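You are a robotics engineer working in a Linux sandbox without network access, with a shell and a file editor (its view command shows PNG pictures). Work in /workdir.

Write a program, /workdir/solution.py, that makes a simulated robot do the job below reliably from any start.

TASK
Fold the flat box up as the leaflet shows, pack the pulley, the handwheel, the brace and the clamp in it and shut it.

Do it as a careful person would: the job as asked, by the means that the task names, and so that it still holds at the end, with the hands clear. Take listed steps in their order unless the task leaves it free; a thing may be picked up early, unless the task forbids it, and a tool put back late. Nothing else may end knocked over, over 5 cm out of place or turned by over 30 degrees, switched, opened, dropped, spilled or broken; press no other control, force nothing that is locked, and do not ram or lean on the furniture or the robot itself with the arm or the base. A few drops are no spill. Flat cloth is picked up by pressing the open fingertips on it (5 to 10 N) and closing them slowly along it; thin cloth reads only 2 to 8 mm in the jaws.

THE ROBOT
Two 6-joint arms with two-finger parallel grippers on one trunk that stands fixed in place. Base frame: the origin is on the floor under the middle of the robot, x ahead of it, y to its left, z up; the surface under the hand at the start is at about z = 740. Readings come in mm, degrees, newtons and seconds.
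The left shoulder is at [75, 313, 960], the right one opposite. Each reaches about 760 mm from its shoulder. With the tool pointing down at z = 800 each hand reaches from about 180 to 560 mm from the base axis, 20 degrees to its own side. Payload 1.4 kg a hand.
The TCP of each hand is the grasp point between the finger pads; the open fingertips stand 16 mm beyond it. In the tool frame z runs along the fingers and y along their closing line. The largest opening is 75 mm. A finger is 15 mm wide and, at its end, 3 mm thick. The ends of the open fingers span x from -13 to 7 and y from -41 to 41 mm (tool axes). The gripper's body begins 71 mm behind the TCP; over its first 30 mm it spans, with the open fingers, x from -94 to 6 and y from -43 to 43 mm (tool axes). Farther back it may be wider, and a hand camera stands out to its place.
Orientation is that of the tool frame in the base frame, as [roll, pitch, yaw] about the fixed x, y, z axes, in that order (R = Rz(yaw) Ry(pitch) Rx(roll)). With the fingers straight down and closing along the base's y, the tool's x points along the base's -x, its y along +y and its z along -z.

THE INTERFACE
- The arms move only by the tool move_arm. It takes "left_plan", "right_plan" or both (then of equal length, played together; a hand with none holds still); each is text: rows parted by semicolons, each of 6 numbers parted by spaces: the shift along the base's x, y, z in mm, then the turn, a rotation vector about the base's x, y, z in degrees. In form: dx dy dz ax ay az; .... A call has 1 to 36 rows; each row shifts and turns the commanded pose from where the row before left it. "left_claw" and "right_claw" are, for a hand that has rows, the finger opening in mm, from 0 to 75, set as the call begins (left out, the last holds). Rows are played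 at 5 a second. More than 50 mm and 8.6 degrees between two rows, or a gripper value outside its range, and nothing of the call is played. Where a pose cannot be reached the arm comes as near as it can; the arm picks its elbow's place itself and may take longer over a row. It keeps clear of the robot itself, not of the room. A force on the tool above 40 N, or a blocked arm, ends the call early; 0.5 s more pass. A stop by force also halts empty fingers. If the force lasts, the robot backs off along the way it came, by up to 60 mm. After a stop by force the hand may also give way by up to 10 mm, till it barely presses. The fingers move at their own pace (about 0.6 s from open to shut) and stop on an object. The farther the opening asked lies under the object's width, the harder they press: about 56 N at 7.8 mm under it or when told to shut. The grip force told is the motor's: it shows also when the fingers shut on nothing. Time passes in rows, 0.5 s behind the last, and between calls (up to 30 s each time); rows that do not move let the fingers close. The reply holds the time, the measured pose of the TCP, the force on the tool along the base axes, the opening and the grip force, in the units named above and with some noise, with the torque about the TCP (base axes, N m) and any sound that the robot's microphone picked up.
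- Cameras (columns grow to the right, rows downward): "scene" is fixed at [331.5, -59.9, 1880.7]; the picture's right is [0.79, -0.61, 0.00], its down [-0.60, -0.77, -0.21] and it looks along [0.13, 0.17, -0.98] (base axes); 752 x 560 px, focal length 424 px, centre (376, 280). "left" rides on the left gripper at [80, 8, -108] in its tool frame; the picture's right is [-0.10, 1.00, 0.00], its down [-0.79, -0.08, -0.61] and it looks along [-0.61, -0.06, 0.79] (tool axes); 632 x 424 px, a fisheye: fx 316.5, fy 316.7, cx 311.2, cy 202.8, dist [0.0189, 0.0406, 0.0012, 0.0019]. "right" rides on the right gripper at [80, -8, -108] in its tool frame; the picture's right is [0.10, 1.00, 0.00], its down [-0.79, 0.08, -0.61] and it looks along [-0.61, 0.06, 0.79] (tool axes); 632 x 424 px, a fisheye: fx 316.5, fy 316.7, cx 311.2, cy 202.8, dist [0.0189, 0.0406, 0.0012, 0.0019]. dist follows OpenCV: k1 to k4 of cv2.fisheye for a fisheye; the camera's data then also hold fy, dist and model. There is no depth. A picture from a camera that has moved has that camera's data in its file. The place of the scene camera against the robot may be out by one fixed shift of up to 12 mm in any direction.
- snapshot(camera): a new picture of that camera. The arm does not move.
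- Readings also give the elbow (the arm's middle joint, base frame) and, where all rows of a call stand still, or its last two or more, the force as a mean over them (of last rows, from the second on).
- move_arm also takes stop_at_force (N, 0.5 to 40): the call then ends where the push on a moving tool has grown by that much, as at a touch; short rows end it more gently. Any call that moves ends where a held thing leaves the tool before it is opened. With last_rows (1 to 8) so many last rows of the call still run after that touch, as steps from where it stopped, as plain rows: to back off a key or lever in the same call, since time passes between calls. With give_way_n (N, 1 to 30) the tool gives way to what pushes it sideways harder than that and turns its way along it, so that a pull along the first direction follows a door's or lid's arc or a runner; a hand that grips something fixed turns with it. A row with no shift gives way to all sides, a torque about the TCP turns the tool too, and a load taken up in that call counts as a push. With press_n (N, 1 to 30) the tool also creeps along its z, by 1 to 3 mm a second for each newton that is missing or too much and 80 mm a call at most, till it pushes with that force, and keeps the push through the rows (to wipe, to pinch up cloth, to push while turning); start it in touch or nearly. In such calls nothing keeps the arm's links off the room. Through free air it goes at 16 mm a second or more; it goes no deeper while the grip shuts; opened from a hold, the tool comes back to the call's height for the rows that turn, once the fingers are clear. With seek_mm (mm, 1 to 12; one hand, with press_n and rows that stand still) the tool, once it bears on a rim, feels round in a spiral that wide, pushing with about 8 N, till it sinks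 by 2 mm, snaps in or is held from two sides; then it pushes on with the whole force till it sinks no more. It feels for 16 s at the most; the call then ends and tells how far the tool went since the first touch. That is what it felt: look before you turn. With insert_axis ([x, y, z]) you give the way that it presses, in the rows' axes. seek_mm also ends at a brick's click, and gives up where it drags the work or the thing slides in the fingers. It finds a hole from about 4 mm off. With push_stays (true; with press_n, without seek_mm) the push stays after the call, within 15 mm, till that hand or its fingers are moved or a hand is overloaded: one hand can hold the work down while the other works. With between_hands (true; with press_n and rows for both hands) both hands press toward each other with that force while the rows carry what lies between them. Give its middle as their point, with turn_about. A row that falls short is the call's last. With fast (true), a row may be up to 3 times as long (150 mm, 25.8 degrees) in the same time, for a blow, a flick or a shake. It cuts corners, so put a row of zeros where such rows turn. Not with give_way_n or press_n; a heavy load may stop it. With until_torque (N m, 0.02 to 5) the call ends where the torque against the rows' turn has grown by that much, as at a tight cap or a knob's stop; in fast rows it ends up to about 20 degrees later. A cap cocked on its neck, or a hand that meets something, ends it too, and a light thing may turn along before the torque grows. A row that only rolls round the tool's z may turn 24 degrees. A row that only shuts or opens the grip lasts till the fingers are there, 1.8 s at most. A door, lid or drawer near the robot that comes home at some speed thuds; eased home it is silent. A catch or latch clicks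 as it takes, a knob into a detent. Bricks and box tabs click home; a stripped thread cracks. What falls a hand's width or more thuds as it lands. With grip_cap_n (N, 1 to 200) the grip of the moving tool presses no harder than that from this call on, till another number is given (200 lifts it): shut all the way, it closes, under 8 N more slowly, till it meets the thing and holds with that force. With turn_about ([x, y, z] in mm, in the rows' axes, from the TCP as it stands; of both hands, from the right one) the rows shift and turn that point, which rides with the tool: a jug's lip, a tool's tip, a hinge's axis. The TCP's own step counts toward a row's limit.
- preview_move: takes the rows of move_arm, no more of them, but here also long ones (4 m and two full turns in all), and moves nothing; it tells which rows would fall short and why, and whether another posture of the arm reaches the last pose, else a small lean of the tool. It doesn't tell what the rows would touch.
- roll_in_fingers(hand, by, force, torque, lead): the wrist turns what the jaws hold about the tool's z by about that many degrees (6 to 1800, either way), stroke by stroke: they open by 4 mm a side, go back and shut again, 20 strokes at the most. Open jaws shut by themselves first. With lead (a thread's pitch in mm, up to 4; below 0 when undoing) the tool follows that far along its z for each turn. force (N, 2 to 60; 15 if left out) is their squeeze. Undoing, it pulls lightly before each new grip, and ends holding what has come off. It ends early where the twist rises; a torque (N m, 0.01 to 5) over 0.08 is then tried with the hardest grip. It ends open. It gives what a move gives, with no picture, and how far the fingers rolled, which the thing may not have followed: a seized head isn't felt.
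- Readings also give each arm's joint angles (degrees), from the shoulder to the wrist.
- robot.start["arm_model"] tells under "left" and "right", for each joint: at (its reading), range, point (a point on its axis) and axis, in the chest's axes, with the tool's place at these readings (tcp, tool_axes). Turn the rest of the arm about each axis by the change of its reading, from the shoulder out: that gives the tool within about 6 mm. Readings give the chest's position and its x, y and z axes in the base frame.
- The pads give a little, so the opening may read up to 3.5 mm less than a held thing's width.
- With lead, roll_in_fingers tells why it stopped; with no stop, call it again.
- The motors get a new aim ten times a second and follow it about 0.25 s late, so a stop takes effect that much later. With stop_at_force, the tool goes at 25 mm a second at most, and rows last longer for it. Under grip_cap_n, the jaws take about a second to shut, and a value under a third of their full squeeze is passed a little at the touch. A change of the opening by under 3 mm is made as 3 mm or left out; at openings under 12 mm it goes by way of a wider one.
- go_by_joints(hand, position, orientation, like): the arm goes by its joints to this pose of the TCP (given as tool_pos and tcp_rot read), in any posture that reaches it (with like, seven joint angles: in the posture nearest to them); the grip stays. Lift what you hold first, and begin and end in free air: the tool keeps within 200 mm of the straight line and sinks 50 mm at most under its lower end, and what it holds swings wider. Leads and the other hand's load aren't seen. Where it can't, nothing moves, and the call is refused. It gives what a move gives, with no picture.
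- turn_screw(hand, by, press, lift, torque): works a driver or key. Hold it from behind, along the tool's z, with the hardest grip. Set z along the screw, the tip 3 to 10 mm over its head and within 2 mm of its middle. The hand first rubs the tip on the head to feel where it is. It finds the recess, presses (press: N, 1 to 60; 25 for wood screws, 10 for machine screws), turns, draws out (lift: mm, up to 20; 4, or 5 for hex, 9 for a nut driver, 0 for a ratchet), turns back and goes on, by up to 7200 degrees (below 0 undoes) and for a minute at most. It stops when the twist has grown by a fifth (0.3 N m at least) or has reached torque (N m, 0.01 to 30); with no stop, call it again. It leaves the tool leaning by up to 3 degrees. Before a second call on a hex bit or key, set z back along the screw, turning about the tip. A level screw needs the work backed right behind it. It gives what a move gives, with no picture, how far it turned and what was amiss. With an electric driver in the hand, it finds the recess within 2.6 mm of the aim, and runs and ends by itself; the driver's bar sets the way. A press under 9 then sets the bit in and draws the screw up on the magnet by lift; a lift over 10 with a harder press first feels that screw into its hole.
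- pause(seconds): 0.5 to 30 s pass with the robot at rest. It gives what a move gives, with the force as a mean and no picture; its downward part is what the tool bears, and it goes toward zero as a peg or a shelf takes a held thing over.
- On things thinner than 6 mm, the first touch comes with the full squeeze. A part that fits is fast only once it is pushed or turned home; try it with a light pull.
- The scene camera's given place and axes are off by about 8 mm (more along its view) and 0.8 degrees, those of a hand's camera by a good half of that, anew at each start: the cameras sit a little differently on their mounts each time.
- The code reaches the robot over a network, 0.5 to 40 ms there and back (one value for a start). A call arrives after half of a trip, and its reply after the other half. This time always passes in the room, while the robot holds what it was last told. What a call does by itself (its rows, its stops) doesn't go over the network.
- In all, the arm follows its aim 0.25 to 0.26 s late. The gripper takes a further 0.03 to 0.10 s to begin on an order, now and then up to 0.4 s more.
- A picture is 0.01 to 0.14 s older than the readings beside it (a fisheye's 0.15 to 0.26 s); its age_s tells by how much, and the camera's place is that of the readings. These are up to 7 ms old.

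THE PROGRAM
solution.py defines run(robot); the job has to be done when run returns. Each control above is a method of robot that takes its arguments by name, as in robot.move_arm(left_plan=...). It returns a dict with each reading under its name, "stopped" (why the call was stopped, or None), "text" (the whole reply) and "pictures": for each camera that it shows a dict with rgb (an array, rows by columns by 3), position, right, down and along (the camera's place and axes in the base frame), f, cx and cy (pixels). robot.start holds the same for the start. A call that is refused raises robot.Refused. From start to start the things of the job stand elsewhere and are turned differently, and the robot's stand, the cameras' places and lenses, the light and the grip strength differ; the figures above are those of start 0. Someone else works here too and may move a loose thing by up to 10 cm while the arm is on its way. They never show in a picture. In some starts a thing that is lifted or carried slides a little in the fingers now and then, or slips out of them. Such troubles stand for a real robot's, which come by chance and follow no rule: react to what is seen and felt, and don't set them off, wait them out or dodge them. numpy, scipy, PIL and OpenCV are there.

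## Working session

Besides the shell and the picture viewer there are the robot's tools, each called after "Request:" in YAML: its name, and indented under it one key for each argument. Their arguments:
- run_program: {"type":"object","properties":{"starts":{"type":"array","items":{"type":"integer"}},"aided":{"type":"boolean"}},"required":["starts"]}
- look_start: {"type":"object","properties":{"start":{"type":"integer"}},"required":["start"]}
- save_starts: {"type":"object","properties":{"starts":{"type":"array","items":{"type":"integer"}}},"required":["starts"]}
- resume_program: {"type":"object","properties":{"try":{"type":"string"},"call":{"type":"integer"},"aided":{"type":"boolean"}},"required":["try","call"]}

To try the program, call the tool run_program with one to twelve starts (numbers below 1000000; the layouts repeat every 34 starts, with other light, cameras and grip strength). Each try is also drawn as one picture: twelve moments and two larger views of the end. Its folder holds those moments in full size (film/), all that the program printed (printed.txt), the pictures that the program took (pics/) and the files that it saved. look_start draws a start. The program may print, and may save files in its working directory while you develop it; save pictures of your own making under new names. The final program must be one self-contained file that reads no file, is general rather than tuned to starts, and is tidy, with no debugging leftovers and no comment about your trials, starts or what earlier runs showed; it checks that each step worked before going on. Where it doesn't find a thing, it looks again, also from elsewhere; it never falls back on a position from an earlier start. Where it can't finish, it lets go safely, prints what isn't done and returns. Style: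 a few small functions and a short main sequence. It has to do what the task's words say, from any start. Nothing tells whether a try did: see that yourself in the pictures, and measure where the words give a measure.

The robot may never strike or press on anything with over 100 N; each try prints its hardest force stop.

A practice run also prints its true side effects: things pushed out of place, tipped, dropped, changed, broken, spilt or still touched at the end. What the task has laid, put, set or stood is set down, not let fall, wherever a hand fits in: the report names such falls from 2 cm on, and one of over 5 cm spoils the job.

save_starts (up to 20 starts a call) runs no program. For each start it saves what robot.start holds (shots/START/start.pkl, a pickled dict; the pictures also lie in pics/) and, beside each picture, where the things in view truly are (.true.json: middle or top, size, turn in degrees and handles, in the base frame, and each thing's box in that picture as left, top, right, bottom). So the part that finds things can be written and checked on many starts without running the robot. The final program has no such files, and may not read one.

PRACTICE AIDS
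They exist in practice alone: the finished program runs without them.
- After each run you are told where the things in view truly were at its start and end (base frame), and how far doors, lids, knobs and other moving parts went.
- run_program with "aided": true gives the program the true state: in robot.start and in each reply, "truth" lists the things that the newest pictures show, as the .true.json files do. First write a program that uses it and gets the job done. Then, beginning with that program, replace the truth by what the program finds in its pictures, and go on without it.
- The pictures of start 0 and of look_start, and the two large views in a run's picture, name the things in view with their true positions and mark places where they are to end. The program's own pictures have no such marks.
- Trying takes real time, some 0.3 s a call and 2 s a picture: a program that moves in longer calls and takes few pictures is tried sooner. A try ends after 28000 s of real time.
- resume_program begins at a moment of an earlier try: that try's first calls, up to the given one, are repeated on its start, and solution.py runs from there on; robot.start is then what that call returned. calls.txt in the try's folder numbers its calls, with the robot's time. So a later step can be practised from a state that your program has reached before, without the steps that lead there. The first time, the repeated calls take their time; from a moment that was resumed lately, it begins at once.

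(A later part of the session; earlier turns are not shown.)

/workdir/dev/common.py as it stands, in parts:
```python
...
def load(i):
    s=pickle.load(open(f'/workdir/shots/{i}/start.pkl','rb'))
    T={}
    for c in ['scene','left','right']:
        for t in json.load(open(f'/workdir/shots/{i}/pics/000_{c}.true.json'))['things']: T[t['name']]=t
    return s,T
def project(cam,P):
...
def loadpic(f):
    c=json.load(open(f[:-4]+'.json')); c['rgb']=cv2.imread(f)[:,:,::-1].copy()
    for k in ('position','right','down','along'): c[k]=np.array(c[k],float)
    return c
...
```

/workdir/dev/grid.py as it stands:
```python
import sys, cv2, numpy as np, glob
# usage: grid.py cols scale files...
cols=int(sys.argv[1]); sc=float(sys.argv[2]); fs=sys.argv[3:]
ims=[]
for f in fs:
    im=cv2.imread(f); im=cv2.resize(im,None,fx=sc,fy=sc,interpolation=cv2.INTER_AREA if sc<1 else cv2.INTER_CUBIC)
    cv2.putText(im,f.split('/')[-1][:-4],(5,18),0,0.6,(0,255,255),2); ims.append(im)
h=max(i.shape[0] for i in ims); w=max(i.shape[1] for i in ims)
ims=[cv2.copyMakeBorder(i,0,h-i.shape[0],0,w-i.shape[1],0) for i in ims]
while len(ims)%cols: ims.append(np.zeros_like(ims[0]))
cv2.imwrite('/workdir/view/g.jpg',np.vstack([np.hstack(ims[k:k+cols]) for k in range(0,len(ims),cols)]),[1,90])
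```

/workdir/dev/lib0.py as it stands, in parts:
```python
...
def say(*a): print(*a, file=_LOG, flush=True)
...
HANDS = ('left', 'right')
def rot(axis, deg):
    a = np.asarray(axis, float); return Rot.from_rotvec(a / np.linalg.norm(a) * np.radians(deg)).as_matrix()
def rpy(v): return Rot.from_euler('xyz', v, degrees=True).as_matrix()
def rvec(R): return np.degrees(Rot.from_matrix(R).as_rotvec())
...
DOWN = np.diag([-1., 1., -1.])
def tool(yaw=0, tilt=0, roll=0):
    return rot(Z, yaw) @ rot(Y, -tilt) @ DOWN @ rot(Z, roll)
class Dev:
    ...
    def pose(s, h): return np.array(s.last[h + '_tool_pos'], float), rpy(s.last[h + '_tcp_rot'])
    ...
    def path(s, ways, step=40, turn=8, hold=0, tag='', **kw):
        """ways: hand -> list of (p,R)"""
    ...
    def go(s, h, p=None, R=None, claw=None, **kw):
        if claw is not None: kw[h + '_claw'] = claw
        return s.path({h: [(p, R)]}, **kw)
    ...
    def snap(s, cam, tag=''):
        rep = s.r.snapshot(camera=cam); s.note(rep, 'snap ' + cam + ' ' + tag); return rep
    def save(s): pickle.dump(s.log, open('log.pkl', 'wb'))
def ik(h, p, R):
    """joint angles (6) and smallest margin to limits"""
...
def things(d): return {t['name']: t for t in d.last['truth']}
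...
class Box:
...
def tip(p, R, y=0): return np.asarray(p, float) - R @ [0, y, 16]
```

View /workdir/view/a.png

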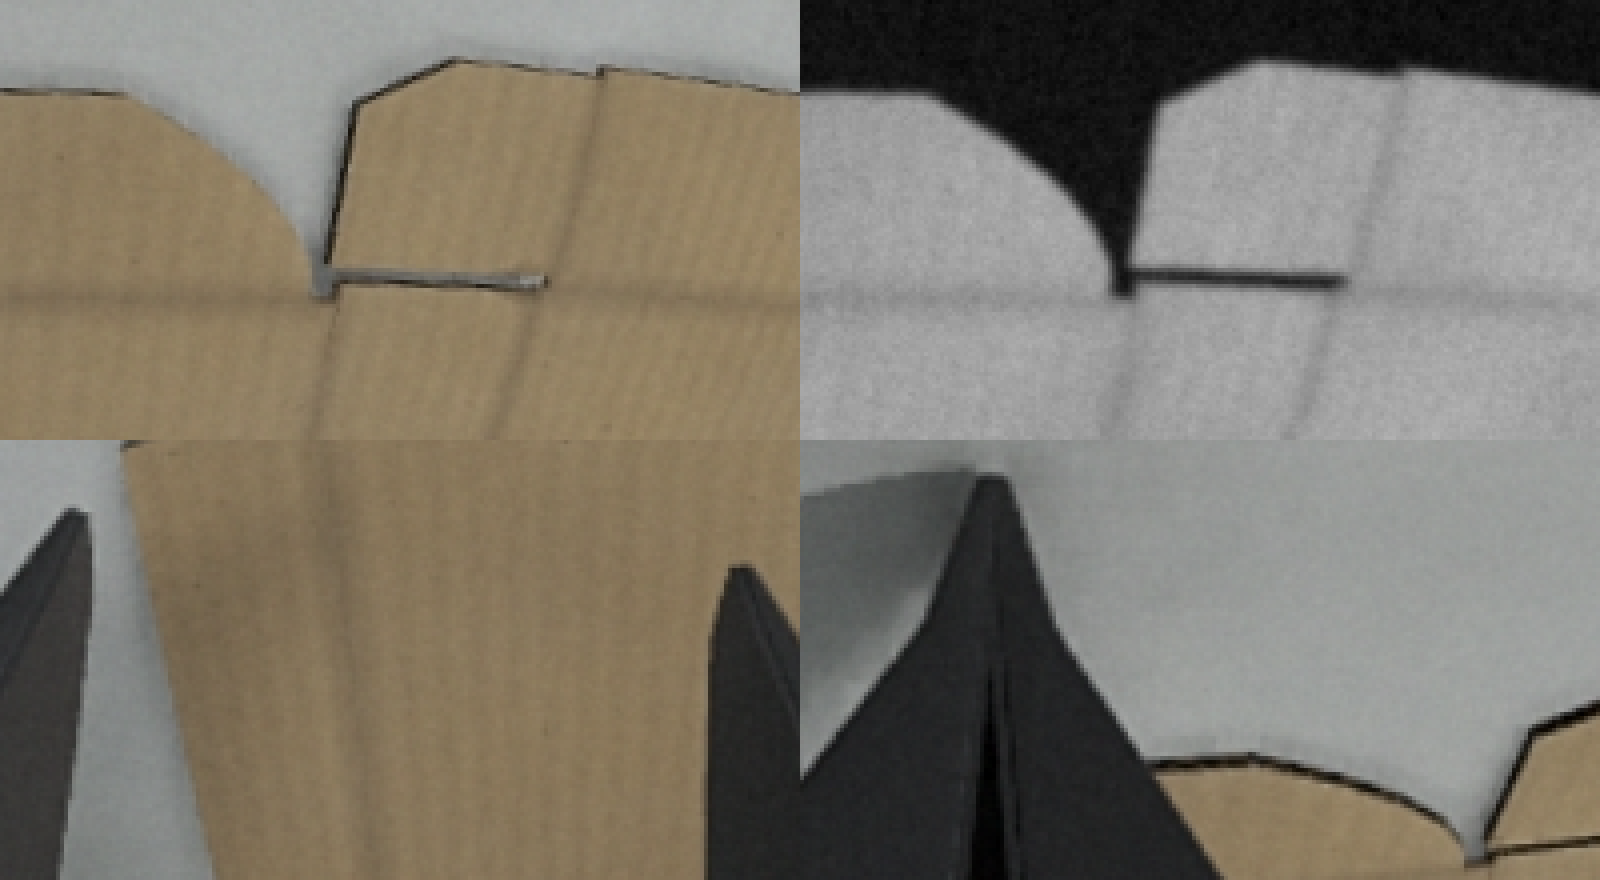

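```bash
cd /workdir; cat > dev/fit0.py <<'E'
import sys, glob; sys.path.insert(0,'/workdir/dev')
from common import *
from scipy.spatial.transform import Rotation as Rot
from scipy.optimize import least_squares
from scipy.ndimage import map_coordinates
np.set_printoptions(precision=1, suppress=True, linewidth=200)
HALF=np.array([(0,-186),(37,-186),(38,-189),(68,-189),(69,-186),(91,-186),(94,-139),(94,-132.5),(97,-132.5),(97,-81),(100,-81),(100,-139.5),(133,-139.5),(143,-120),(143,-81),(145,-81),(145,81),(143,81),(143,118),(133,136),(100,136),(100,81),(97,81),(97,132),(93.5,132),(93.5,139),(103,141),(113,148),(122,163),(131.5,184),(131.5,270),(93.5,284),(93.5,290),(87,290),(75,329),(0,329)],float)
SLOT=np.array([(35,-80),(35,-74),(72,-74),(72,-80)],float)
def segs(H,S):
    s=[(H[i],H[i+1]) for i in range(len(H)-1)]+[(S[i],S[(i+1)%4]) for i in range(4)]
    s=np.array(s); m=s[:,::-1]*[-1,1]
    return np.concatenate([s,m])
def samples(H,S,gap=5):
    sg=segs(H,S); idx=[];tt=[]
    for i,(a,b) in enumerate(sg):
        L=np.linalg.norm(b-a)
        if L<2.5: continue
        n=max(1,int(L/gap)); idx+=[i]*n; tt+=list((np.arange(n)+.5)/n)
    return np.array(idx),np.array(tt)
def pts(H,S,idx,tt,z=3):
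    sg=segs(H,S)[idx]; d=sg[:,1]-sg[:,0]; P=sg[:,0]+d*tt[:,None]; d/=np.linalg.norm(d,axis=1)[:,None]
    return np.c_[P,np.full(len(P),z)],np.c_[d,np.zeros(len(P))]
def camT(cam,c,yaw):
    Rb=Rot.from_euler('z',yaw,degrees=True).as_matrix()
    A=np.array([cam['right'],cam['down'],cam['along']]); A=Rot.from_matrix(A).as_matrix()
    return Rb.T@(cam['position']-np.array([c[0],c[1],740])),A@Rb
def proj(cam,p,A,P): return project({**cam,'position':p,'right':A[0],'down':A[1],'along':A[2]},P)
def upd(p,A,x): return p+x[:3],A@Rot.from_rotvec(np.radians(x[3:6])).as_matrix().T
def feat(cam):
    f=cam['rgb'].astype(np.float32); return cv2.GaussianBlur(f[...,0]-f[...,2],(0,0),0.7), cv2.GaussianBlur(f.sum(2)/3,(0,0),0.7)
def match(cam,F,p,A,P,D,r):
    uv=proj(cam,p,A,P); out=np.c_[D[:,1],-D[:,0],D[:,2]]
    t=proj(cam,p,A,P+D*.5)-uv; t/=np.linalg.norm(t,axis=1)[:,None]; n=np.c_[t[:,1],-t[:,0]]
    n*=np.sign(((proj(cam,p,A,P+out*.5)-uv)*n).sum(1))[:,None]
    s=np.arange(-r-2,r+2.01,.5); q=uv[:,None]+n[:,None]*s[None,:,None]
    v=map_coordinates(F[0],[q[...,1]-OFF,q[...,0]-OFF],order=1,cval=np.nan)
    g=np.nan_to_num(v[:,:-4]-v[:,4:]); k=np.clip((g*(1-.3*(s[2:-2]/(r+1))**2)).argmax(1),1,g.shape[1]-2); i=np.arange(len(k))
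    a,b,c=g[i,k-1],g[i,k],g[i,k+1]; o=s[2:-2][k]+.5*np.clip(.5*(a-c)/np.minimum(a-2*b+c,-1e-6),-1,1)
    e=uv+n*o[:,None]; w=e+n*7
    lum=map_coordinates(F[1],[w[:,1],w[:,0]],order=1,cval=0)
    ok=(b>12)&(((P-p)@A[2])>20)&(lum>75)&np.isfinite(v[:,len(s)//2])
    return e,n,ok
OFF=0.5
def fit(cam,p,A,H=HALF,S=SLOT,radii=(30,20,12,8,4,3,2)):
    F=feat(cam); idx,tt=samples(H,S); P,D=pts(H,S,idx,tt); p0,A0=p,A; x=np.zeros(6)
    for r in radii:
        e,n,ok=match(cam,F,p,A,P,D,r)
        f=lambda x: np.r_[((proj(cam,*upd(p0,A0,x),P[ok])-e[ok])*n[ok]).sum(1),x*[.02,.02,.02,.1,.1,.1]*r/4]
        x=least_squares(f,x,loss='cauchy',f_scale=max(.5,r/5)).x; p,A=upd(p0,A0,x)
    res=f(x)[:-6]
    return p,A,x,(idx[ok],tt[ok],e[ok],n[ok]),res
if __name__=='__main__':
    V=[]
    for run,c,yaw in (('007_start5',(483,-30),173.7),('007_start6',(456,-202),162)):
        for f in sorted(glob.glob(f'runs/{run}/pics/*.png'))[3:]:
            cam=loadpic(f); p,A=camT(cam,c,yaw); p,A,x,m,res=fit(cam,p,A)
            good=(np.abs(res)<1.5)
            print(f[-22:],x,len(res),good.mean().round(2),np.median(np.abs(res)).round(2))
            if good.mean()>.6 and len(res)>60: V.append((f,p,A))
    pickle.dump(V,open('dev/V.pkl','wb'))
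E
python3 dev/fit0.py | awk 'NR%3==1'
```

```text
rt5/pics/002_scene.png [17.6  5.4 -9.6 -0.3  1.7  0.5] 413 0.99 0.28
art5/pics/011_left.png [ 3.6  1.1 -6.7  0.6  1.4  2.2] 193 0.88 0.27
art5/pics/018_left.png [-6.6  4.  -0.4  0.8  1.2  2. ] 87 0.97 0.15
art5/pics/026_left.png [ 0.2  9.7 -7.  -1.4  0.5  2.1] 267 0.91 0.16
art5/pics/033_left.png [-2.4  8.5 -6.   0.2  1.1  2.2] 243 0.89 0.19
art5/pics/040_left.png [ -6.2   5.9 -13.6  -0.8   2.2   2.4] 186 0.92 0.27
art5/pics/047_left.png [ -4.4   5.  -14.1  -0.8   2.1   2.4] 210 0.93 0.28
art5/pics/053_left.png [ -4.6   5.4 -13.4  -0.8   2.    2.4] 234 0.96 0.27
rt5/pics/064_right.png [10.3 -0.3 -0.6 -0.2  1.6 -2. ] 202 0.95 0.18
rt5/pics/072_right.png [12.7  8.2  1.1 -2.8  2.5 -1.9] 186 0.91 0.23
rt5/pics/079_right.png [11.3  1.3 -0.6 -1.8  2.  -1.9] 209 0.99 0.15
rt5/pics/087_right.png [11.7  0.1 -1.6 -0.   2.2 -2.2] 180 0.92 0.21
rt5/pics/094_right.png [ 4.7 -7.  -0.5 -2.3  2.6 -1.7] 224 0.96 0.18
rt5/pics/101_right.png [ 4.9 -7.4 -9.2 -2.4  3.6 -1.9] 211 0.96 0.21
rt5/pics/109_right.png [ 7.2 -8.2 -0.8 -3.1  1.9 -1.6] 235 0.98 0.21
rt5/pics/117_scene.png [16.7  5.9 -9.5 -0.3  1.7  0.5] 409 0.99 0.26
art6/pics/008_left.png [ 1.2 -2.8 -5.   0.6 -0.9 -0.6] 228 0.99 0.22
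art6/pics/014_left.png [ 2.2 -2.8 -4.8  0.5 -1.  -0.7] 220 0.99 0.23
art6/pics/021_left.png [ 0.6 -3.  -4.4  0.6 -0.8 -0.8] 214 0.99 0.2
art6/pics/028_left.png [ 0.7 -2.5 -4.3  0.6 -0.8 -0.8] 209 0.99 0.27
art6/pics/034_left.png [ 0.7 -1.1 -5.4  0.5 -0.8 -0.9] 206 0.99 0.22
art6/pics/041_left.png [ 0.5 -1.3 -5.5  0.6 -0.7 -0.9] 206 1.0 0.19
art6/pics/048_left.png [ 0.5 -1.7 -4.3  0.6 -0.8 -0.9] 224 1.0 0.21
rt6/pics/059_right.png [10.3  4.8  4.9 -3.6  0.7 -1.3] 191 0.99 0.16
rt6/pics/066_right.png [10.   4.8  5.3 -2.8  2.6 -2.3] 189 0.97 0.29
rt6/pics/073_right.png [10.   3.2 12.2 -0.8  0.7 -2.6] 105 0.93 0.23
rt6/pics/081_right.png [ 6.5  7.7  8.9 -1.9  2.  -1.5] 181 0.95 0.19
rt6/pics/088_right.png [14.  -2.6 10.6 -2.8  1.1 -2. ] 83 1.0 0.16
rt6/pics/096_right.png [ 7.1  7.  12.  -2.   2.3 -1.6] 184 0.96 0.22
rt6/pics/103_right.png [ 5.6  9.3  6.4 -2.1  0.7 -1.7] 126 0.88 0.29
rt6/pics/111_right.png [ 3.8  8.7  6.9 -3.9 -0.5 -0.2] 117 0.92 0.27
```

```bash
cd /workdir; cat > dev/bundle.py <<'E'
from fit0 import *
V=pickle.load(open('dev/V.pkl','rb')); H=HALF.copy(); S=SLOT.copy()
cams=[loadpic(f) for f,_,_ in V]; poses=[(p,A) for _,p,A in V]
from scipy.sparse import lil_matrix
for it in range(2):
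    M=[]
    for k,cam in enumerate(cams):
        p,A,x,m,res=fit(cam,*poses[k],H,S,radii=(4,3,2)); poses[k]=(p,A); M.append(m)
    nH=H.size+S.size+3
    def f(x):
        h=H+x[:H.size].reshape(-1,2); s=S+x[H.size:nH-3].reshape(-1,2); out=[]
        for k,cam in enumerate(cams):
            idx,tt,e,n=M[k]; P,D=pts(h,s,idx,tt)
            c={**cam,'cx':cam['cx']+x[nH-3],'cy':cam['cy']+x[nH-2]}
            out.append(((proj(c,*upd(*poses[k],x[nH+6*k:nH+6*k+6]),P)-e)*n).sum(1)+x[nH-1])
        return np.r_[np.concatenate(out),x[:nH-3]*.3]
    N=sum(len(m[0]) for m in M); J=lil_matrix((N+nH-3,nH+6*len(cams))); J[:,:nH]=1; o=0
    for k,m in enumerate(M): J[o:o+len(m[0]),nH+6*k:nH+6*k+6]=1; o+=len(m[0])
    r=least_squares(f,np.zeros(J.shape[1]),jac_sparsity=J,loss='cauchy',f_scale=.5,max_nfev=8); x=r.x
    H=H+x[:H.size].reshape(-1,2); S=S+x[H.size:nH-3].reshape(-1,2)
    poses=[upd(*poses[k],x[nH+6*k:nH+6*k+6]) for k in range(len(cams))]
    print(np.median(np.abs(r.fun)),x[nH-3:nH].round(2).tolist())
print(H.round(1).tolist(),S.round(1).tolist())
pickle.dump((H,S,[(V[k][0],*poses[k]) for k in range(len(V))]),open('dev/V2.pkl','wb'))
E
cd /workdir; time PYTHONPATH=dev python3 dev/bundle.py
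```

```text
Traceback (most recent call last):
  File "/workdir/dev/bundle.py", line 1, in <module>
    from fit0 import *
  File "/workdir/dev/fit0.py", line 2, in <module>
    from common import *
  File "/workdir/dev/common.py", line 1, in <module>
    import pickle, json, numpy as np, cv2
ModuleNotFoundError: No module named 'cv2'

real	0m0.524s
user	0m0.318s
sys	0m0.045s
```

```bash
cd /workdir; time python3 dev/bundle.py
```

```text
0.1919462748704172 [0.01, 0.01, 0.02]
0.17306896223261967 [0.01, 0.01, 0.0]
[[-0.0, -185.8], [37.0, -185.9], [38.0, -188.9], [68.0, -188.9], [69.0, -186.0], [91.1, -185.9], [93.9, -139.0], [94.0, -132.5], [97.4, -132.5], [97.3, -81.0], [100.2, -81.0], [100.2, -139.8], [133.2, -139.9], [143.1, -120.1], [142.9, -81.0], [144.7, -81.0], [144.7, 81.0], [142.8, 81.0], [142.6, 117.9], [132.9, 136.2], [100.2, 136.2], [100.2, 81.0], [96.6, 81.0], [96.6, 132.0], [93.5, 132.0], [93.5, 139.0], [102.9, 141.1], [112.8, 148.2], [122.0, 163.0], [132.1, 183.9], [131.6, 269.8], [93.4, 283.8], [93.5, 290.0], [87.1, 290.0], [75.1, 329.2], [-0.0, 329.1]] [[35.0, -79.7], [35.0, -74.5], [72.0, -74.5], [72.0, -79.7]]
real	0m48.694s
user	0m48.247s
sys	0m0.988s
```

```bash
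cd /workdir; cat > dev/armfit.py <<'E'
from fit0 import *
exec(open('/workdir/dev/lib0.py').read())
CAMP={'left':np.array([80,8,-108.]),'right':np.array([80,-8,-108.])}
def chain(h,q):
    m=1 if h=='left' else -1
    R=rot(Z,-m*q[0]); P=[np.array([60,300.*m,919])]; A=[-m*Z]
    p=P[0]+R@[20,0,41]; P.append(p); A.append(R@Y)
    R=R@rot(Y,q[1]); p=p+R@[0,0,264]; P.append(p); A.append(R@Y)
    R=R@rot(Y,q[2]-90); p=p+R@[245,0,60]; P.append(p); A.append(R@Y)
    R=R@rot(Y,q[3]-90); p=p+R@[0,0,-74]; P.append(p); A.append(m*R@X)
    R=R@rot(X,m*(q[4]-90)); P.append(p); A.append(m*R@Z)
    R=R@rot(Z,m*q[5])@DOWN
    return p+R@[44,0,166.3],R,np.array(P),np.array(A)
def grav(h,q):
    p,R,P,A=chain(h,q)
    ms=[(1,1.24,(P[1]+P[2])/2),(2,.85,(P[2]+P[3])/2),(3,.46,(P[3]+P[4])/2+ (P[4]-P[3])*.2+A[4]*(30 if h=='left' else -30)),(4,.35,P[4]),(5,.6,p+R@[-38,0,-95])]
    return np.array([sum(np.cross((c-P[j])/1e3,[0,0,-9.81*m])@A[j] for k,m,c in ms if k>=j) for j in range(6)])
if __name__=='__main__':
  H,S,V=pickle.load(open('dev/V2.pkl','rb'))
  for run,c,yaw in (('007_start5',(483,-30),173.7),('007_start6',(456,-202),162)):
    log=pickle.load(open(f'runs/{run}/log.pkl','rb')); D={h:[] for h in HANDS}
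    for i,(tag,r) in enumerate(log):
        if tag.startswith('snap'):
            h=tag.split()[1]
            if h=='scene': continue
            cam=r['pictures'][h]; st=log[i-1][1]
            v=[v for v in V if run in v[0] and h in v[0] and np.abs(np.array(json.load(open(v[0][:-4]+'.json'))['position'])-cam['position']).max()<.01]
            if not v: continue
            p,R=np.array(st[h+'_tool_pos']),rpy(st[h+'_tcp_rot']); q=ik(h,p,R)[0]
            Am=Rot.from_matrix(np.array([cam['right'],cam['down'],cam['along']])).as_matrix()@R
            D[h].append((q,grav(h,q),R.T@(cam['position']-p),Am,v[0][1],v[0][2]))
    for h in HANDS:
        d=D[h]; print(run,h,len(d),np.mean([x[2] for x in d],0).round(2).tolist(),np.mean([x[3] for x in d],0).round(4).tolist())
        def f(x,mode):
            out=[]; Rb=rot(Z,yaw+x[2]); cb=np.array([c[0]+x[0],c[1]+x[1],740])
            for q,g,cp,Am,p1,A1 in d:
                dq=x[3:9]+x[15:21]*g*(mode>0)+x[21:27]*np.tanh(g/.03)*(mode>1)
                p,R,_,_=chain(h,q+dq); pc=p+R@(cp+x[9:12]); Ac=Am@Rot.from_rotvec(np.radians(x[12:15])).as_matrix()@R.T
                out.append(np.r_[cb+Rb@p1-pc,rvec((A1@Rb.T).T@Ac)*3])
            return np.r_[np.concatenate(out),x[:2]*2,x[2]*3,x[3:9]*.3,x[9:12]*.2,x[12:15]*1.5,x[15:21]*.2,x[21:27]*.2]
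        for mode in (0,1,2):
            r=least_squares(f,np.zeros(27),args=(mode,),loss='soft_l1'); x=r.x; e=r.fun[:6*len(d)].reshape(-1,6)/[1,1,1,3,3,3]
            print(' ',mode,'rms',np.sqrt((e**2).mean(0)).round(2).tolist(),'box',x[:3],'off',x[3:9],'cam',x[9:15],'comp',x[15:21].round(2).tolist(),'play',x[21:27].round(2).tolist())
E
python3 dev/armfit.py
```

```text
007_start5 left 22 [80.68, 8.12, -107.31] [[-0.098, 0.9952, -0.0004], [-0.7877, -0.0778, -0.6111], [-0.6082, -0.0595, 0.7916]]
  0 rms [0.95, 0.81, 1.68, 0.16, 0.22, 0.32] box [ 0.2 -0.1 -0.4] off [ 0.6 -0.4  1.2 -1.7  1.7  2.4] cam [-4.2  0.7  7.  -0.4  0.3  0.1] comp [0.0, 0.0, 0.0, 0.0, 0.0, 0.0] play [0.0, 0.0, 0.0, 0.0, 0.0, 0.0]
  1 rms [0.84, 0.81, 1.4, 0.17, 0.17, 0.29] box [ 0.   0.  -0.3] off [ 0.6 -1.9  1.9 -1.8  1.6  2.4] cam [-4.   0.6  8.2 -0.4  0.3  0.1] comp [0.0, 0.12, -0.14, 0.55, 1.12, 0.09] play [0.0, 0.0, 0.0, 0.0, 0.0, 0.0]
  2 rms [0.82, 0.81, 1.32, 0.18, 0.16, 0.29] box [ 0.1  0.  -0.3] off [ 0.6 -0.6  0.6 -1.7  1.5  2.4] cam [-3.8  0.6  8.2 -0.3  0.2  0.1] comp [-0.0, 0.12, -0.18, 0.68, -0.5, 0.07] play [-0.0, -1.33, 1.45, -0.13, 0.29, 0.03]
007_start5 right 22 [79.92, -7.98, -107.7] [[0.0963, 0.9954, -0.0011], [-0.7873, 0.0755, -0.6119], [-0.609, 0.0597, 0.7909]]
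  0 rms [1.06, 1.59, 0.71, 0.13, 0.15, 0.23] box [12.1  0.6 -0.4] off [-0.1 -0.3  0.5 -3.   0.7  2.3] cam [ 2.7  2.4 -0.6 -0.  -0.2  0. ] comp [0.0, 0.0, 0.0, 0.0, 0.0, 0.0] play [0.0, 0.0, 0.0, 0.0, 0.0, 0.0]
  1 rms [1.05, 1.52, 0.77, 0.14, 0.16, 0.22] box [11.   0.6 -0.4] off [-0.1 -0.6 -0.2 -3.1  0.7  2.3] cam [ 2.8  2.3 -0.4 -0.1 -0.2  0. ] comp [0.0, 0.01, 0.23, 0.03, 0.28, 1.76] play [0.0, 0.0, 0.0, 0.0, 0.0, 0.0]
  2 rms [1.03, 1.49, 0.77, 0.15, 0.16, 0.21] box [11.   0.6 -0.4] off [-0.1 -0.2 -0.  -3.2  0.7  2.3] cam [ 2.9  2.3 -0.4 -0.1 -0.2  0. ] comp [-0.0, 0.01, 0.21, -0.05, -0.69, -0.05] play [-0.0, -0.46, -0.07, 0.11, 0.16, 0.15]
007_start6 left 22 [81.12, 9.07, -108.07] [[-0.0983, 0.9952, 0.0003], [-0.7872, -0.0776, -0.6118], [-0.6088, -0.0604, 0.791]]
  0 rms [0.33, 0.52, 0.39, 0.07, 0.08, 0.07] box [ 0.   0.  -0.1] off [-0.5  0.6  0.4 -0.1 -1.3 -0.9] cam [ 0.8 -2.9 -0.6 -0.1 -0.  -0.1] comp [0.0, 0.0, 0.0, 0.0, 0.0, 0.0] play [0.0, 0.0, 0.0, 0.0, 0.0, 0.0]
  1 rms [0.33, 0.5, 0.38, 0.07, 0.07, 0.07] box [ 0.   0.  -0.1] off [-0.5 -0.2 -0.5  0.7 -1.2 -1. ] cam [ 0.9 -3.1  0.2 -0.1 -0.1 -0.1] comp [0.0, 0.04, 0.23, -1.32, -0.96, -0.01] play [0.0, 0.0, 0.0, 0.0, 0.0, 0.0]
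  2 rms [0.34, 0.5, 0.38, 0.07, 0.07, 0.07] box [ 0.   0.  -0.1] off [-0.5 -0.  -0.3  0.3 -0.4 -1. ] cam [ 0.8 -3.2  0.4 -0.  -0.1 -0.1] comp [-0.0, 0.04, 0.3, -1.55, -0.7, -0.01] play [0.0, -0.05, -0.6, 0.58, -0.89, -0.06]
007_start6 right 22 [80.02, -7.78, -107.84] [[0.0967, 0.9953, -0.0], [-0.7869, 0.0765, -0.6123], [-0.6094, 0.0593, 0.7906]]
  0 rms [1.8, 2.16, 1.71, 0.35, 0.4, 0.42] box [ 7.7  0.2 -0.1] off [-0.5 -0.9  1.2 -3.2 -1.   1.6] cam [ 1.2 -1.7 -8.9  0.1 -0.2 -0.1] comp [0.0, 0.0, 0.0, 0.0, 0.0, 0.0] play [0.0, 0.0, 0.0, 0.0, 0.0, 0.0]
  1 rms [1.82, 2.1, 1.79, 0.36, 0.26, 0.41] box [ 6.9  0.1 -0. ] off [-0.5 -1.9  1.  -3.4 -1.   1.6] cam [ 0.7 -1.7 -8.1  0.  -0.3 -0.1] comp [0.0, 0.08, 0.14, 0.5, 0.3, -3.5] play [0.0, 0.0, 0.0, 0.0, 0.0, 0.0]
  2 rms [1.79, 2.08, 1.77, 0.37, 0.26, 0.41] box [ 6.9  0.1 -0. ] off [-0.5 -0.6  0.3 -3.5 -1.   1.6] cam [ 0.7 -1.7 -8.2  0.  -0.3 -0.1] comp [-0.0, 0.08, 0.13, 0.48, 0.7, -0.16] play [-0.0, -1.31, 0.76, 0.04, -0.07, -0.35]
```

```bash
cd /workdir; cat > dev/armfit2.py <<'E'
from armfit import *
M={}
for h in HANDS:
    o=[]
    for i in range(34):
        s,T=load(i); cam=s['pictures'][h]; p,R=np.array(s[h+'_tool_pos']),rpy(s[h+'_tcp_rot'])
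        o.append(np.r_[R.T@(cam['position']-p),(np.array([cam['right'],cam['down'],cam['along']])@R).ravel(),cam['f'],cam['cx'],cam['cy']])
    o=np.array(o); print(h,o.mean(0).round(4).tolist(),o.std(0).round(3).tolist()); M[h]=(o.mean(0)[:3],Rot.from_matrix(o.mean(0)[3:12].reshape(3,3)).as_matrix())
def chain2(h,q,e):
    m=1 if h=='left' else -1
    R=Rot.from_rotvec(np.radians([e[3],e[4],0])).as_matrix()@rot(Z,-m*q[0]); p=np.array([60,300.*m,919])+e[:3]+R@[20,0,41]
    R=R@rot(Y,q[1]); p=p+R@[0,0,264+e[5]]
    R=R@rot(Y,q[2]-90); p=p+R@[245+e[6],0,60]
    R=R@rot(Y,q[3]-90); p=p+R@[0,0,-74-e[7]]
    R=R@rot(X,m*(q[4]-90))@rot(Z,m*q[5])@DOWN
    return p+R@[44,0,166.3],R
H,S,V=pickle.load(open('dev/V2.pkl','rb'))
for run,c,yaw in (('007_start5',(483,-30),173.7),('007_start6',(456,-202),162)):
    for h in HANDS:
        d=[]
        for f,p1,A1 in V:
            if run in f and h in f:
                cam=loadpic(f); A=Rot.from_matrix(np.array([cam['right'],cam['down'],cam['along']])).as_matrix()
                R=A.T@M[h][1]; p=cam['position']-R@M[h][0]; q=ik(h,p,R)[0]; d.append((q,grav(h,q),*M[h],p1,A1))
        def f(x,mode):
            out=[]; Rb=rot(Z,yaw+x[2]); cb=np.array([c[0]+x[0],c[1]+x[1],740])
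            for q,g,cp,Am,p1,A1 in d:
                dq=x[3:9]+x[15:21]*g*(mode&1)
                p,R=chain2(h,q+dq,x[21:29]*(mode>1)); pc=p+R@(cp+x[9:12]); Ac=Am@Rot.from_rotvec(np.radians(x[12:15])).as_matrix()@R.T
                out.append(np.r_[cb+Rb@p1-pc,rvec((A1@Rb.T).T@Ac)*3])
            return np.r_[np.concatenate(out),x[:2]*2,x[2]*3,x[3:9]*.3,x[9:12]*.2,x[12:15]*1.5,x[15:21]*1,x[21:29]*[.1,.1,.1,1,1,.2,.2,.2]]
        print(run,h)
        for mode in (0,1,2,3):
            r=least_squares(f,np.zeros(29),args=(mode,),loss='soft_l1'); x=r.x; e=r.fun[:6*len(d)].reshape(-1,6)/[1,1,1,3,3,3]
            print(' ',mode,'mad',np.median(np.abs(e),0).round(2).tolist(),'box',x[:3],'off',x[3:9],'cam',x[9:15],'comp',x[15:21].round(2).tolist(),'geo',x[21:29])
E
python3 dev/armfit2.py
```

```text
left [79.8362, 7.9162, -107.0107, -0.0978, 0.9952, 0.0003, -0.787, -0.0771, -0.6122, -0.6092, -0.0601, 0.7907, 316.5, 311.2, 202.8] [1.129, 0.888, 0.316, 0.001, 0.0, 0.001, 0.001, 0.001, 0.001, 0.001, 0.001, 0.001, 0.0, 0.0, 0.0]
right [79.8175, -7.7915, -107.6795, 0.097, 0.9953, 0.0002, -0.787, 0.0768, -0.6121, -0.6092, 0.0592, 0.7908, 316.5, 311.2, 202.8] [0.246, 0.327, 0.21, 0.001, 0.0, 0.001, 0.001, 0.001, 0.001, 0.001, 0.001, 0.001, 0.0, 0.0, 0.0]
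007_start5 left
  0 mad [0.51, 0.34, 0.97, 0.09, 0.13, 0.23] box [ 0.2 -0.1 -0.4] off [ 0.6 -0.4  1.2 -1.7  1.7  2.4] cam [-4.2  0.6  6.9 -0.4  0.3  0.1] comp [0.0, 0.0, 0.0, 0.0, 0.0, 0.0] geo [0. 0. 0. 0. 0. 0. 0. 0.]
  1 mad [0.54, 0.36, 0.41, 0.1, 0.11, 0.22] box [ 0.   0.  -0.3] off [ 0.6 -1.8  1.9 -1.8  1.6  2.4] cam [-4.   0.5  7.9 -0.4  0.3  0.1] comp [-0.0, 0.11, -0.12, 0.49, 0.78, 0.01] geo [0. 0. 0. 0. 0. 0. 0. 0.]
  2 mad [0.33, 0.47, 0.24, 0.08, 0.11, 0.12] box [ 0.  0. -0.] off [ 0.   0.4  1.2 -1.9  0.7  2.3] cam [-4.2  0.5  7.2 -0.3  0.3  0.1] comp [-0.0, -0.0, 0.0, 0.0, -0.0, 0.0] geo [-1.8 -3.1 -0.1  0.4 -1.1  0.4 -1.2 -0.3]
  3 mad [0.36, 0.46, 0.34, 0.06, 0.08, 0.12] box [ 0.  0. -0.] off [ 0.1  0.3  0.7 -1.9  0.6  2.4] cam [-4.2  0.5  7.9 -0.3  0.3  0.1] comp [0.0, 0.02, 0.13, 0.3, 1.03, 0.05] geo [-1.7 -3.   0.4  0.2 -1.4  0.6 -0.8  0.9]
007_start5 right
  0 mad [0.76, 0.56, 0.62, 0.12, 0.06, 0.19] box [12.1  0.6 -0.4] off [-0.1 -0.3  0.5 -3.   0.7  2.3] cam [ 2.7  2.5 -0.6 -0.  -0.2  0. ] comp [0.0, 0.0, 0.0, 0.0, 0.0, 0.0] geo [0. 0. 0. 0. 0. 0. 0. 0.]
  1 mad [0.54, 0.56, 0.5, 0.09, 0.1, 0.18] box [11.1  0.6 -0.4] off [-0.1 -0.6 -0.2 -3.2  0.7  2.3] cam [ 2.8  2.3 -0.5 -0.1 -0.2  0. ] comp [0.0, 0.01, 0.23, 0.03, 0.22, 0.1] geo [0. 0. 0. 0. 0. 0. 0. 0.]
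  2 mad [0.38, 0.71, 0.29, 0.11, 0.08, 0.14] box [0. 0. 0.] off [ 0.3 -0.1  0.2 -2.7  0.4  2.4] cam [ 2.5  1.9 -2.  -0.  -0.2 -0. ] comp [-0.0, -0.0, 0.0, 0.0, -0.0, -0.0] geo [-7.3 -2.7 -5.1 -0.2 -0.4 -0.7 -3.5 -0.2]
  3 mad [0.37, 0.72, 0.22, 0.08, 0.08, 0.15] box [0. 0. 0.] off [ 0.3 -0.9  1.1 -2.4  0.3  2.4] cam [ 2.5  1.9 -2.  -0.  -0.2 -0. ] comp [-0.0, 0.06, -0.22, 0.33, 0.39, 0.11] geo [-6.6 -2.3 -7.3 -0.2 -0.5 -0.9 -3.9  0.3]
007_start6 left
  0 mad [0.17, 0.38, 0.31, 0.03, 0.04, 0.06] box [ 0.   0.  -0.1] off [-0.4  0.6  0.3 -0.  -1.3 -0.9] cam [ 0.8 -2.8 -0.9 -0.1 -0.  -0.1] comp [0.0, 0.0, 0.0, 0.0, 0.0, 0.0] geo [0. 0. 0. 0. 0. 0. 0. 0.]
  1 mad [0.17, 0.38, 0.29, 0.04, 0.04, 0.06] box [ 0.   0.  -0.1] off [-0.5 -0.2 -0.3  0.  -1.3 -0.9] cam [ 0.8 -2.9 -0.2 -0.1 -0.1 -0.1] comp [0.0, 0.06, 0.14, -0.13, -0.04, 0.0] geo [0. 0. 0. 0. 0. 0. 0. 0.]
  2 mad [0.16, 0.28, 0.28, 0.03, 0.04, 0.06] box [ 0.  0. -0.] off [-0.6  1.  -0.1 -0.1 -1.6 -0.9] cam [ 2.3 -0.7  0.9 -0.1 -0.1 -0.1] comp [0.0, -0.0, 0.0, 0.0, 0.0, 0.0] geo [-2.5 -0.7  3.9  0.3 -0.2  0.4  0.2 -0.6]
  3 mad [0.16, 0.28, 0.28, 0.04, 0.04, 0.06] box [ 0.  0. -0.] off [-0.6  0.  -0.3 -0.  -1.6 -0.9] cam [ 2.2 -0.5  1.  -0.2 -0.1 -0.1] comp [-0.0, 0.08, 0.05, -0.09, -0.05, -0.0] geo [-1.7 -1.6  3.7  0.2 -0.3 -0.5 -0.2 -0.6]
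007_start6 right
  0 mad [1.27, 0.98, 0.77, 0.16, 0.25, 0.18] box [ 7.7  0.2 -0.1] off [-0.5 -0.9  1.2 -3.2 -1.   1.7] cam [ 1.2 -1.7 -8.9  0.1 -0.2 -0.1] comp [0.0, 0.0, 0.0, 0.0, 0.0, 0.0] geo [0. 0. 0. 0. 0. 0. 0. 0.]
  1 mad [1.26, 1.0, 0.73, 0.16, 0.22, 0.18] box [ 6.8  0.1 -0. ] off [-0.5 -1.9  1.  -3.4 -1.1  1.6] cam [ 0.8 -1.7 -8.1  0.  -0.2 -0.1] comp [-0.0, 0.08, 0.14, 0.47, 0.24, -0.17] geo [0. 0. 0. 0. 0. 0. 0. 0.]
  2 mad [1.15, 1.22, 0.57, 0.17, 0.28, 0.16] box [ 0.  0. -0.] off [-0.4 -0.5  0.8 -3.2 -0.8  1.6] cam [ 1.  -1.9 -9.1  0.1 -0.3 -0.1] comp [0.0, 0.0, -0.0, -0.0, -0.0, 0.0] geo [-7.3 -1.1  1.4  0.2 -0.  -1.7 -2.5  1.6]
  3 mad [0.92, 1.26, 0.58, 0.16, 0.17, 0.17] box [ 0.  0. -0.] off [-0.4 -2.2  1.1 -3.  -0.8  1.6] cam [ 1.  -1.8 -9.   0.1 -0.3 -0.1] comp [-0.0, 0.13, -0.04, 0.97, 0.08, -0.15] geo [-7.2 -0.8  2.2  0.3 -0.1 -2.7 -0.8  4. ]
```

```bash
cd /workdir; cat > dev/t.py <<'E'
from armfit import *
log=pickle.load(open('runs/004_start5/log.pkl','rb'))
R=tool(40,20); B=rot(Z,174); p=tip(np.array([483,-30,740])+B@[0,20,3],R)+[0,0,12]
cm=[p+[0,0,-2.5*(k+1)] for k in range(12)]; cm.append(cm[-1]+[0,0,8])
for k in range(3): cm.append(cm[-1]+[-20,0,0])
for k,c in enumerate(cm):
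    r=log[4+k][1]; h='right'
    qc=ik(h,c,R)[0]; q=ik(h,r[h+'_tool_pos'],rpy(r[h+'_tcp_rot']))[0]
    pp,RR,P,A=chain(h,q); F=np.array(r[h+'_contact_force']); T=np.array(r[h+'_torque'])
    tau=np.array([(np.cross((pp-P[j])/1e3,F)+T)@A[j] for j in range(6)])
    print((q-qc).round(2).tolist(),tau.round(2).tolist(),(tau/np.radians(q-qc)).round(0))
E
python3 dev/t.py
```

```text
[-0.05, -0.34, 0.27, 0.08, -0.08, 0.05] [-0.01, -0.93, 0.0, 0.4, 0.02, -0.03] [ 11. 157.   0. 273. -16. -31.]
[-0.02, -0.1, 0.16, 0.05, -0.05, 0.07] [0.42, 0.49, 0.91, 0.61, -0.16, 0.07] [-1458.  -272.   321.   680.   165.    56.]
[0.01, -0.27, 0.33, -0.04, -0.06, 0.1] [0.14, -0.73, -0.51, -0.15, -0.04, 0.03] [736. 152. -90. 200.  41.  15.]
[-0.01, -0.13, 0.03, 0.21, -0.05, 0.08] [0.08, -0.65, -0.49, -0.16, 0.0, -0.02] [-572.  287. -950.  -44.   -3.  -12.]
[-0.03, -0.11, 0.11, 0.01, -0.08, 0.06] [0.16, -0.14, 0.26, 0.29, -0.05, 0.01] [-289.   78.  137. 1764.   38.   10.]
[0.0, -0.3, 0.09, 0.22, -0.06, 0.09] [-0.2, -1.5, -0.79, -0.06, 0.01, 0.05] [-10973.    289.   -519.    -15.    -12.     33.]
[0.01, -0.55, 0.06, 0.5, -0.06, 0.1] [-0.05, -2.37, -1.01, 0.09, -0.0, -0.01] [-392.  245. -991.   10.    1.   -7.]
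[-0.01, -0.74, -0.06, 0.92, -0.05, 0.08] [-0.02, -3.74, -1.48, 0.24, -0.03, 0.01] [ 100.  289. 1316.   15.   31.    9.]
[-0.03, -0.98, -0.13, 1.24, -0.16, 0.06] [-0.42, -5.56, -2.19, 0.32, 0.07, 0.0] [797. 325. 974.  15. -27.   2.]
[-0.04, -1.18, -0.2, 1.61, -0.15, 0.04] [-0.24, -7.0, -2.11, 0.91, -0.04, 0.05] [309. 339. 594.  32.  17.  76.]
[-0.03, -1.4, -0.34, 2.07, -0.13, 0.05] [0.07, -8.75, -3.95, 0.06, -0.12, 0.05] [-167.  357.  658.    2.   53.   52.]
[0.0, -1.52, -0.56, 2.5, -0.07, 0.17] [0.31, -9.89, -2.9, 1.36, -0.21, 0.06] [3633.  374.  295.   31.  186.   20.]
[-0.01, -0.84, -0.26, 1.33, -0.13, 0.07] [0.12, -6.32, -3.16, -0.21, -0.07, 0.03] [-897.  430.  690.   -9.   29.   24.]
[-0.37, -0.46, -0.57, -2.17, 1.03, -0.63] [-1.63, -4.46, -3.16, -1.03, 0.25, -0.06] [251. 555. 319.  27.  14.   5.]
[-0.16, -0.45, -0.25, -3.99, 1.31, 0.07] [-0.98, -3.55, -2.92, -1.2, 0.24, 0.01] [355. 449. 681.  17.  10.   8.]
[-0.15, -0.32, -0.37, -4.11, 0.89, 0.22] [-1.12, -3.15, -2.85, -1.25, 0.33, 0.02] [418. 570. 437.  17.  21.   6.]
```

```bash
cd /workdir; cat > dev/lib1.py <<'E'
CAL = {'left': (np.array([0, .4, 1.2, -1.9, .7, 2.3]), np.array([-1.8, -3.1, -.1, .4, -1.1, .4, -1.2, -.3])),
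       'right': (np.array([.3, -.1, .2, -2.7, .4, 2.4]), np.array([-7.3, -2.7, -5.1, -.2, -.4, -.7, -3.5, -.2]))}
KJ = np.array([400, 400, 400, 18, 18, 18.])
def fk(h, q, e=np.zeros(8)):
    m = 1 if h == 'left' else -1
    R = Rot.from_rotvec(np.radians([e[3], e[4], 0])).as_matrix() @ rot(Z, -m * q[0]); p = np.array([60, 300. * m, 919]) + e[:3] + R @ [20, 0, 41]
    R = R @ rot(Y, q[1]); p = p + R @ [0, 0, 264 + e[5]]
    R = R @ rot(Y, q[2] - 90); p = p + R @ [245 + e[6], 0, 60]
    R = R @ rot(Y, q[3] - 90); p = p + R @ [0, 0, -74 - e[7]]
    R = R @ rot(X, m * (q[4] - 90)) @ rot(Z, m * q[5]) @ DOWN
    return p + R @ [44, 0, 166.3], R
def true_of(h, p, R): return fk(h, ik(h, p, R)[0] + CAL[h][0], CAL[h][1])
def jac(h, q, pt=(0, 0, 16)):
    f = lambda q: (lambda p, R: p + R @ pt)(*fk(h, q))
    return np.array([(f(q + 0.01 * e) - f(q)) / np.radians(0.01) / 1e3 for e in np.eye(6)]).T
def cmd_of(h, p, R, F=(0, 0, 0)):
    c, C = np.array(p, float), R
    for _ in range(3):
        t, T = true_of(h, c, C); c, C = c + p - t, R @ T.T @ C
    q = ik(h, c, C)[0]
    return fk(h, q + np.degrees(jac(h, q).T @ np.asarray(F, float) / KJ))
def at(h, pt, R, F=(0, 0, 0), y=0): return cmd_of(h, tip(pt, R, y), R, F)
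def where(d, B, h):
    p, R = true_of(h, *d.pose(h)); return B.R.T @ (p + R @ [0, 0, 16] - B.c)
E
cat > dev/e2.py <<'E'
def run(robot):
    d = Dev(robot)
    d.path({'left': [([250, 480, 1000], tool(20))], 'right': [([250, -480, 1000], tool(-20))]})
    d.snap('scene'); B = Box(d)
    RL = tool(-50, 30); P = B(0, -70, 3)
    d.go('left', *at('left', P + [0, 0, 120], RL), claw=0); d.go('left', *at('left', P + [0, 0, 10], RL)); d.go('left', *at('left', P, RL), step=4)
    d.go('left', *at('left', P, RL, (0, 0, -14)), step=3, hold=3); say(where(d, B, 'left'), things(d)['flat box'])
    R = rot(Z, B.yaw - 90) @ rot(X, 5) @ tool(0, 25); u = B.R[:, 0]
    d.go('right', [330, -300, 900], R, claw=0)
    g = lambda P, F=(0, 0, 0), **k: (d.go('right', *at('right', P, R, F), **k), say('    tip', where(d, B, 'right')))
    g(B(156, 65, 60)); g(B(156, 65, 8)); g(B(156, 65, 0), step=3, hold=2)
    g(B(156, 65, 0), (0, 0, -2), step=3, hold=2)
    d.snap('right')
    g(B(147, 65, 0), (0, 0, -1), step=3, hold=2)
    g(B(147, 65, 0), -2 * u, step=3, hold=2)
    g(B(147, 65, 0), -4 * u, step=3, hold=2); d.snap('right')
    for a in (4, 8, 16, 24, 32, 45):
        g(B(96.5 + 50.5 * np.cos(np.radians(a)), 65, 48 * np.sin(np.radians(a))), -4 * u, step=3, hold=2)
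    d.snap('right'); d.snap('scene')
    d.save()
E
cat dev/lib0.py dev/lib1.py dev/e2.py > solution.py; cat > dev/last.sh <<'E'
r=$(ls -d /workdir/runs/* | tail -1); cut -c1-${3:-200} $r/log.txt | tail -n ${1:-40}; [ "${2:-0}" != 0 ] && python3 /workdir/dev/grid.py 3 0.8 $(ls $r/pics/*.png | tail -$2); true
E
```

```text
(no output)
```

Request:
run_program:
  starts: [5]
  aided: true

```text
start 5: the program ran to its end; ended at 34 s after 24 calls; force stops 0; side effects: flatbox is still touched; picture: runs/008_start5/film.png
truly, at the start (base frame, mm): flat box middle [483.0, -30.0, 741.0], turned 174.0 degrees; pulley middle [395.0, 237.0, 753.0], turned 27.0 degrees; flat box inside top [483.0, -31.0, 743.0], turned 174.0 degrees; handwheel middle [465.0, 272.0, 753.0], turned 37.0 degrees; brace middle [360.0, 306.0, 753.0], turned 19.0 degrees; clamp middle [429.0, 342.0, 753.0], turned 52.0 degrees; order tray middle [412.0, 289.0, 745.0], turned 27.0 degrees; flat box right side middle [363.0, -16.0, 741.0], turned to 0.0 degrees (shut 90.0, open 0.0); flat box right back ear middle [351.0, -123.0, 741.0], turned to 0.0 degrees (shut 90.0, open 0.0); flat box right front ear middle [375.0, 93.0, 741.0], turned to -0.0 degrees (shut 90.0, open 0.0); flat box right lid wing middle [349.0, -230.0, 741.0], turned to 0.0 degrees (shut 90.0, open 0.0); flat box inner wall middle [501.0, 132.0, 741.0], turned to 0.0 degrees (shut 90.0, open 0.0); flat box back wall middle [471.0, -137.0, 741.0], turned to -0.0 degrees (shut 90.0, open 0.0); flat box wall top middle [498.0, 105.0, 741.0], turned to -0.0 degrees (shut 90.0, open 0.0); flat box front wall middle [495.0, 78.0, 741.0], turned to -0.0 degrees (shut 90.0, open 0.0); flat box lid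 middle [459.0, -240.0, 741.0], turned to 0.0 degrees (shut 90.0, open 0.0)
truly, at the end (base frame, mm): flat box middle [484.0, -30.0, 742.0], turned 174.0 degrees; pulley middle [395.0, 237.0, 753.0], turned 27.0 degrees; flat box inside top [483.0, -32.0, 743.0], turned 174.0 degrees; handwheel middle [465.0, 272.0, 753.0], turned 37.0 degrees; brace middle [360.0, 306.0, 753.0], turned 19.0 degrees; clamp middle [429.0, 342.0, 753.0], turned 52.0 degrees; flat box front wall middle [496.0, 77.0, 741.0], turned to 0.1 degrees (shut 90.0, open 0.0); flat box wall top middle [499.0, 105.0, 742.0], turned to -0.0 degrees (shut 90.0, open 0.0); flat box right back ear middle [352.0, -124.0, 742.0], turned to 0.0 degrees (shut 90.0, open 0.0); flat box right side middle [364.0, -17.0, 742.0], turned to 1.2 degrees (shut 90.0, open 0.0); flat box inner wall middle [502.0, 131.0, 742.0], turned to -0.0 degrees (shut 90.0, open 0.0); flat box right front ear middle [376.0, 93.0, 742.0], turned to 0.0 degrees (shut 90.0, open 0.0); flat box left front ear middle [616.0, 66.0, 742.0], turned to 0.0 degrees (shut 90.0, open 0.0); flat box back wall middle [471.0, -138.0, 742.0], turned to -0.1 degrees (shut 90.0, open 0.0); flat box left side middle [603.0, -44.0, 742.0], turned to 0.0 degrees (shut 90.0, open 0.0); flat box right lid wing middle [350.0, -231.0, 741.0], turned to 0.0 degrees (shut 90.0, open 0.0)
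truly, parts that move: flat box right side turns from 90 (shut) to 0 (open) degrees: 0 at the start, 0 to 2.3 on the way, 1.2 at the end; flat box right back ear turns from 90 (shut) to 0 (open) degrees: 0 at the start, 0 to 0 on the way, 0 at the end; flat box right front ear turns from 90 (shut) to 0 (open) degrees: -0 at the start, -0 to -0 on the way, 0 at the end; flat box right lid wing turns from 90 (shut) to 0 (open) degrees: 0 at the start, 0 to 0 on the way, 0 at the end; flat box inner wall turns from 90 (shut) to 0 (open) degrees: 0 at the start, 0 to 0 on the way, -0 at the end; flat box back wall turns from 90 (shut) to 0 (open) degrees: -0 at the start, -0.1 to -0 on the way, -0.1 at the end; flat box wall top turns from 90 (shut) to 0 (open) degrees: -0 at the start, -0 to -0 on the way, -0 at the end; flat box front wall turns from 90 (shut) to 0 (open) degrees: -0 at the start, -0 to 0.1 on the way, 0.1 at the end
```

```bash
bash /workdir/dev/last.sh 30 3
```

```text
5  l p [485.8  46.1 758.5] e [-0.4  0.2  2.6] [ 0.  -0.   0.4] F [-2.4, 1.1, 7.0] w 0.0   {}
6  l p [484.5  47.6 755.7] e [ 16.4 -11.2  14.5] [-3.  -3.7 -0.1] F [-0.1, 1.0, 17.3] w 0.0   {}
[  1.9 -71.5   2.7] {'name': 'flat box', 'centre': [483.0, -30.0, 741.0], 'size': [193.0, 168.0, 3.0], 'yaw': 174.0, 'tilt': 0, 'foot_top_z': [740.0, 743.0]}
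7  r p [ 329.  -299.2  900. ] e [-1.   0.8  0. ] [-0.3  0.1 -0.2] F [0.6, -1.3, 1.0] w 0.0   {}
8  r p [323.6 -85.1 816. ] e [-0.5  1.9  0.4] [ 0.2  0.  -0. ] F [-3.2, -1.2, 1.6] w 0.0   {}
    tip [156.7  63.1  60.5]
9  r p [322.6 -85.1 763.9] e [-0.7  1.9  0.9] [ 0.3  0.  -0.1] F [0.0, 0.1, 2.1] w 0.0   {}
    tip [157.   63.    8.9]
10  r p [322.9 -85.3 755.8] e [-0.3  1.8  0.8] [ 0.2  0.1 -0.2] F [-0.8, -1.0, 0.5] w 0.0   {}
    tip [156.6  63.2   0.9]
11  r p [323.1 -86.  754.9] e [0.4 2.3 0.8] [ 0.4  0.3 -0.2] F [-2.2, 0.5, 3.0] w 0.0   {}
    tip [156.3  63.9  -0.1]
13  r p [330.7 -86.6 755.2] e [-1.2  1.9  0.7] [ 0.4  0.4 -0.2] F [-1.5, -0.8, 0.3] w 0.0   {}
    tip [148.7  63.8   0.2]
14  r p [334.5 -85.5 755.4] e [-4.7  1.2 -0.1] [ 0.1  1.2 -0.3] F [-0.6, -0.9, 0.7] w 0.0   {}
    tip [144.8  62.2   0.6]
15  r p [335.6 -86.  755.3] e [-10.6  -0.5  -0.9] [-0.   2.7 -0.4] F [-4.0, -1.4, 1.5] w 0.0   {}
    tip [143.6  62.6   0.5]
17  r p [335.9 -86.  757.7] e [-10.5  -0.5  -1.9] [-0.1  2.7 -0.5] F [-2.1, 0.4, -2.0] w 0.0   {'right side': 2.3}
    tip [143.3  62.6   2.9]
18  r p [342.8 -84.6 761.2] e [-4.   0.9 -1.7] [ 0.1  1.1 -0.5] F [0.5, 0.6, -1.1] w 0.0   {'right side': 1.3}
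    tip [136.3  60.4   6.7]
19  r p [346.5 -83.9 768.2] e [-1.8  1.8 -1.3] [ 0.3  0.5 -0.3] F [-0.6, 1.1, -2.1] w 0.0   {'right side': 1.3}
    tip [132.6  59.3  13.7]
20  r p [350.1 -84.3 775.2] e [-0.7  1.7 -0.7] [ 0.3  0.4 -0.3] F [0.1, 0.5, -1.9] w 0.0   {'right side': 1.3}
    tip [129.1  59.4  20.7]
21  r p [353.7 -84.2 780.9] e [-0.5  2.1 -1. ] [ 0.3  0.4 -0.3] F [-0.4, 0.5, -1.8] w 0.0   {'right side': 1.3}
    tip [125.6  58.9  26.3]
22  r p [360.5 -86.  788.9] e [-0.9  1.1 -1.5] [ 0.1  0.3 -0.3] F [-0.5, 0.0, -0.6] w 0.0   {'right side': 1.2}
    tip [118.7  60.2  34.2]
```

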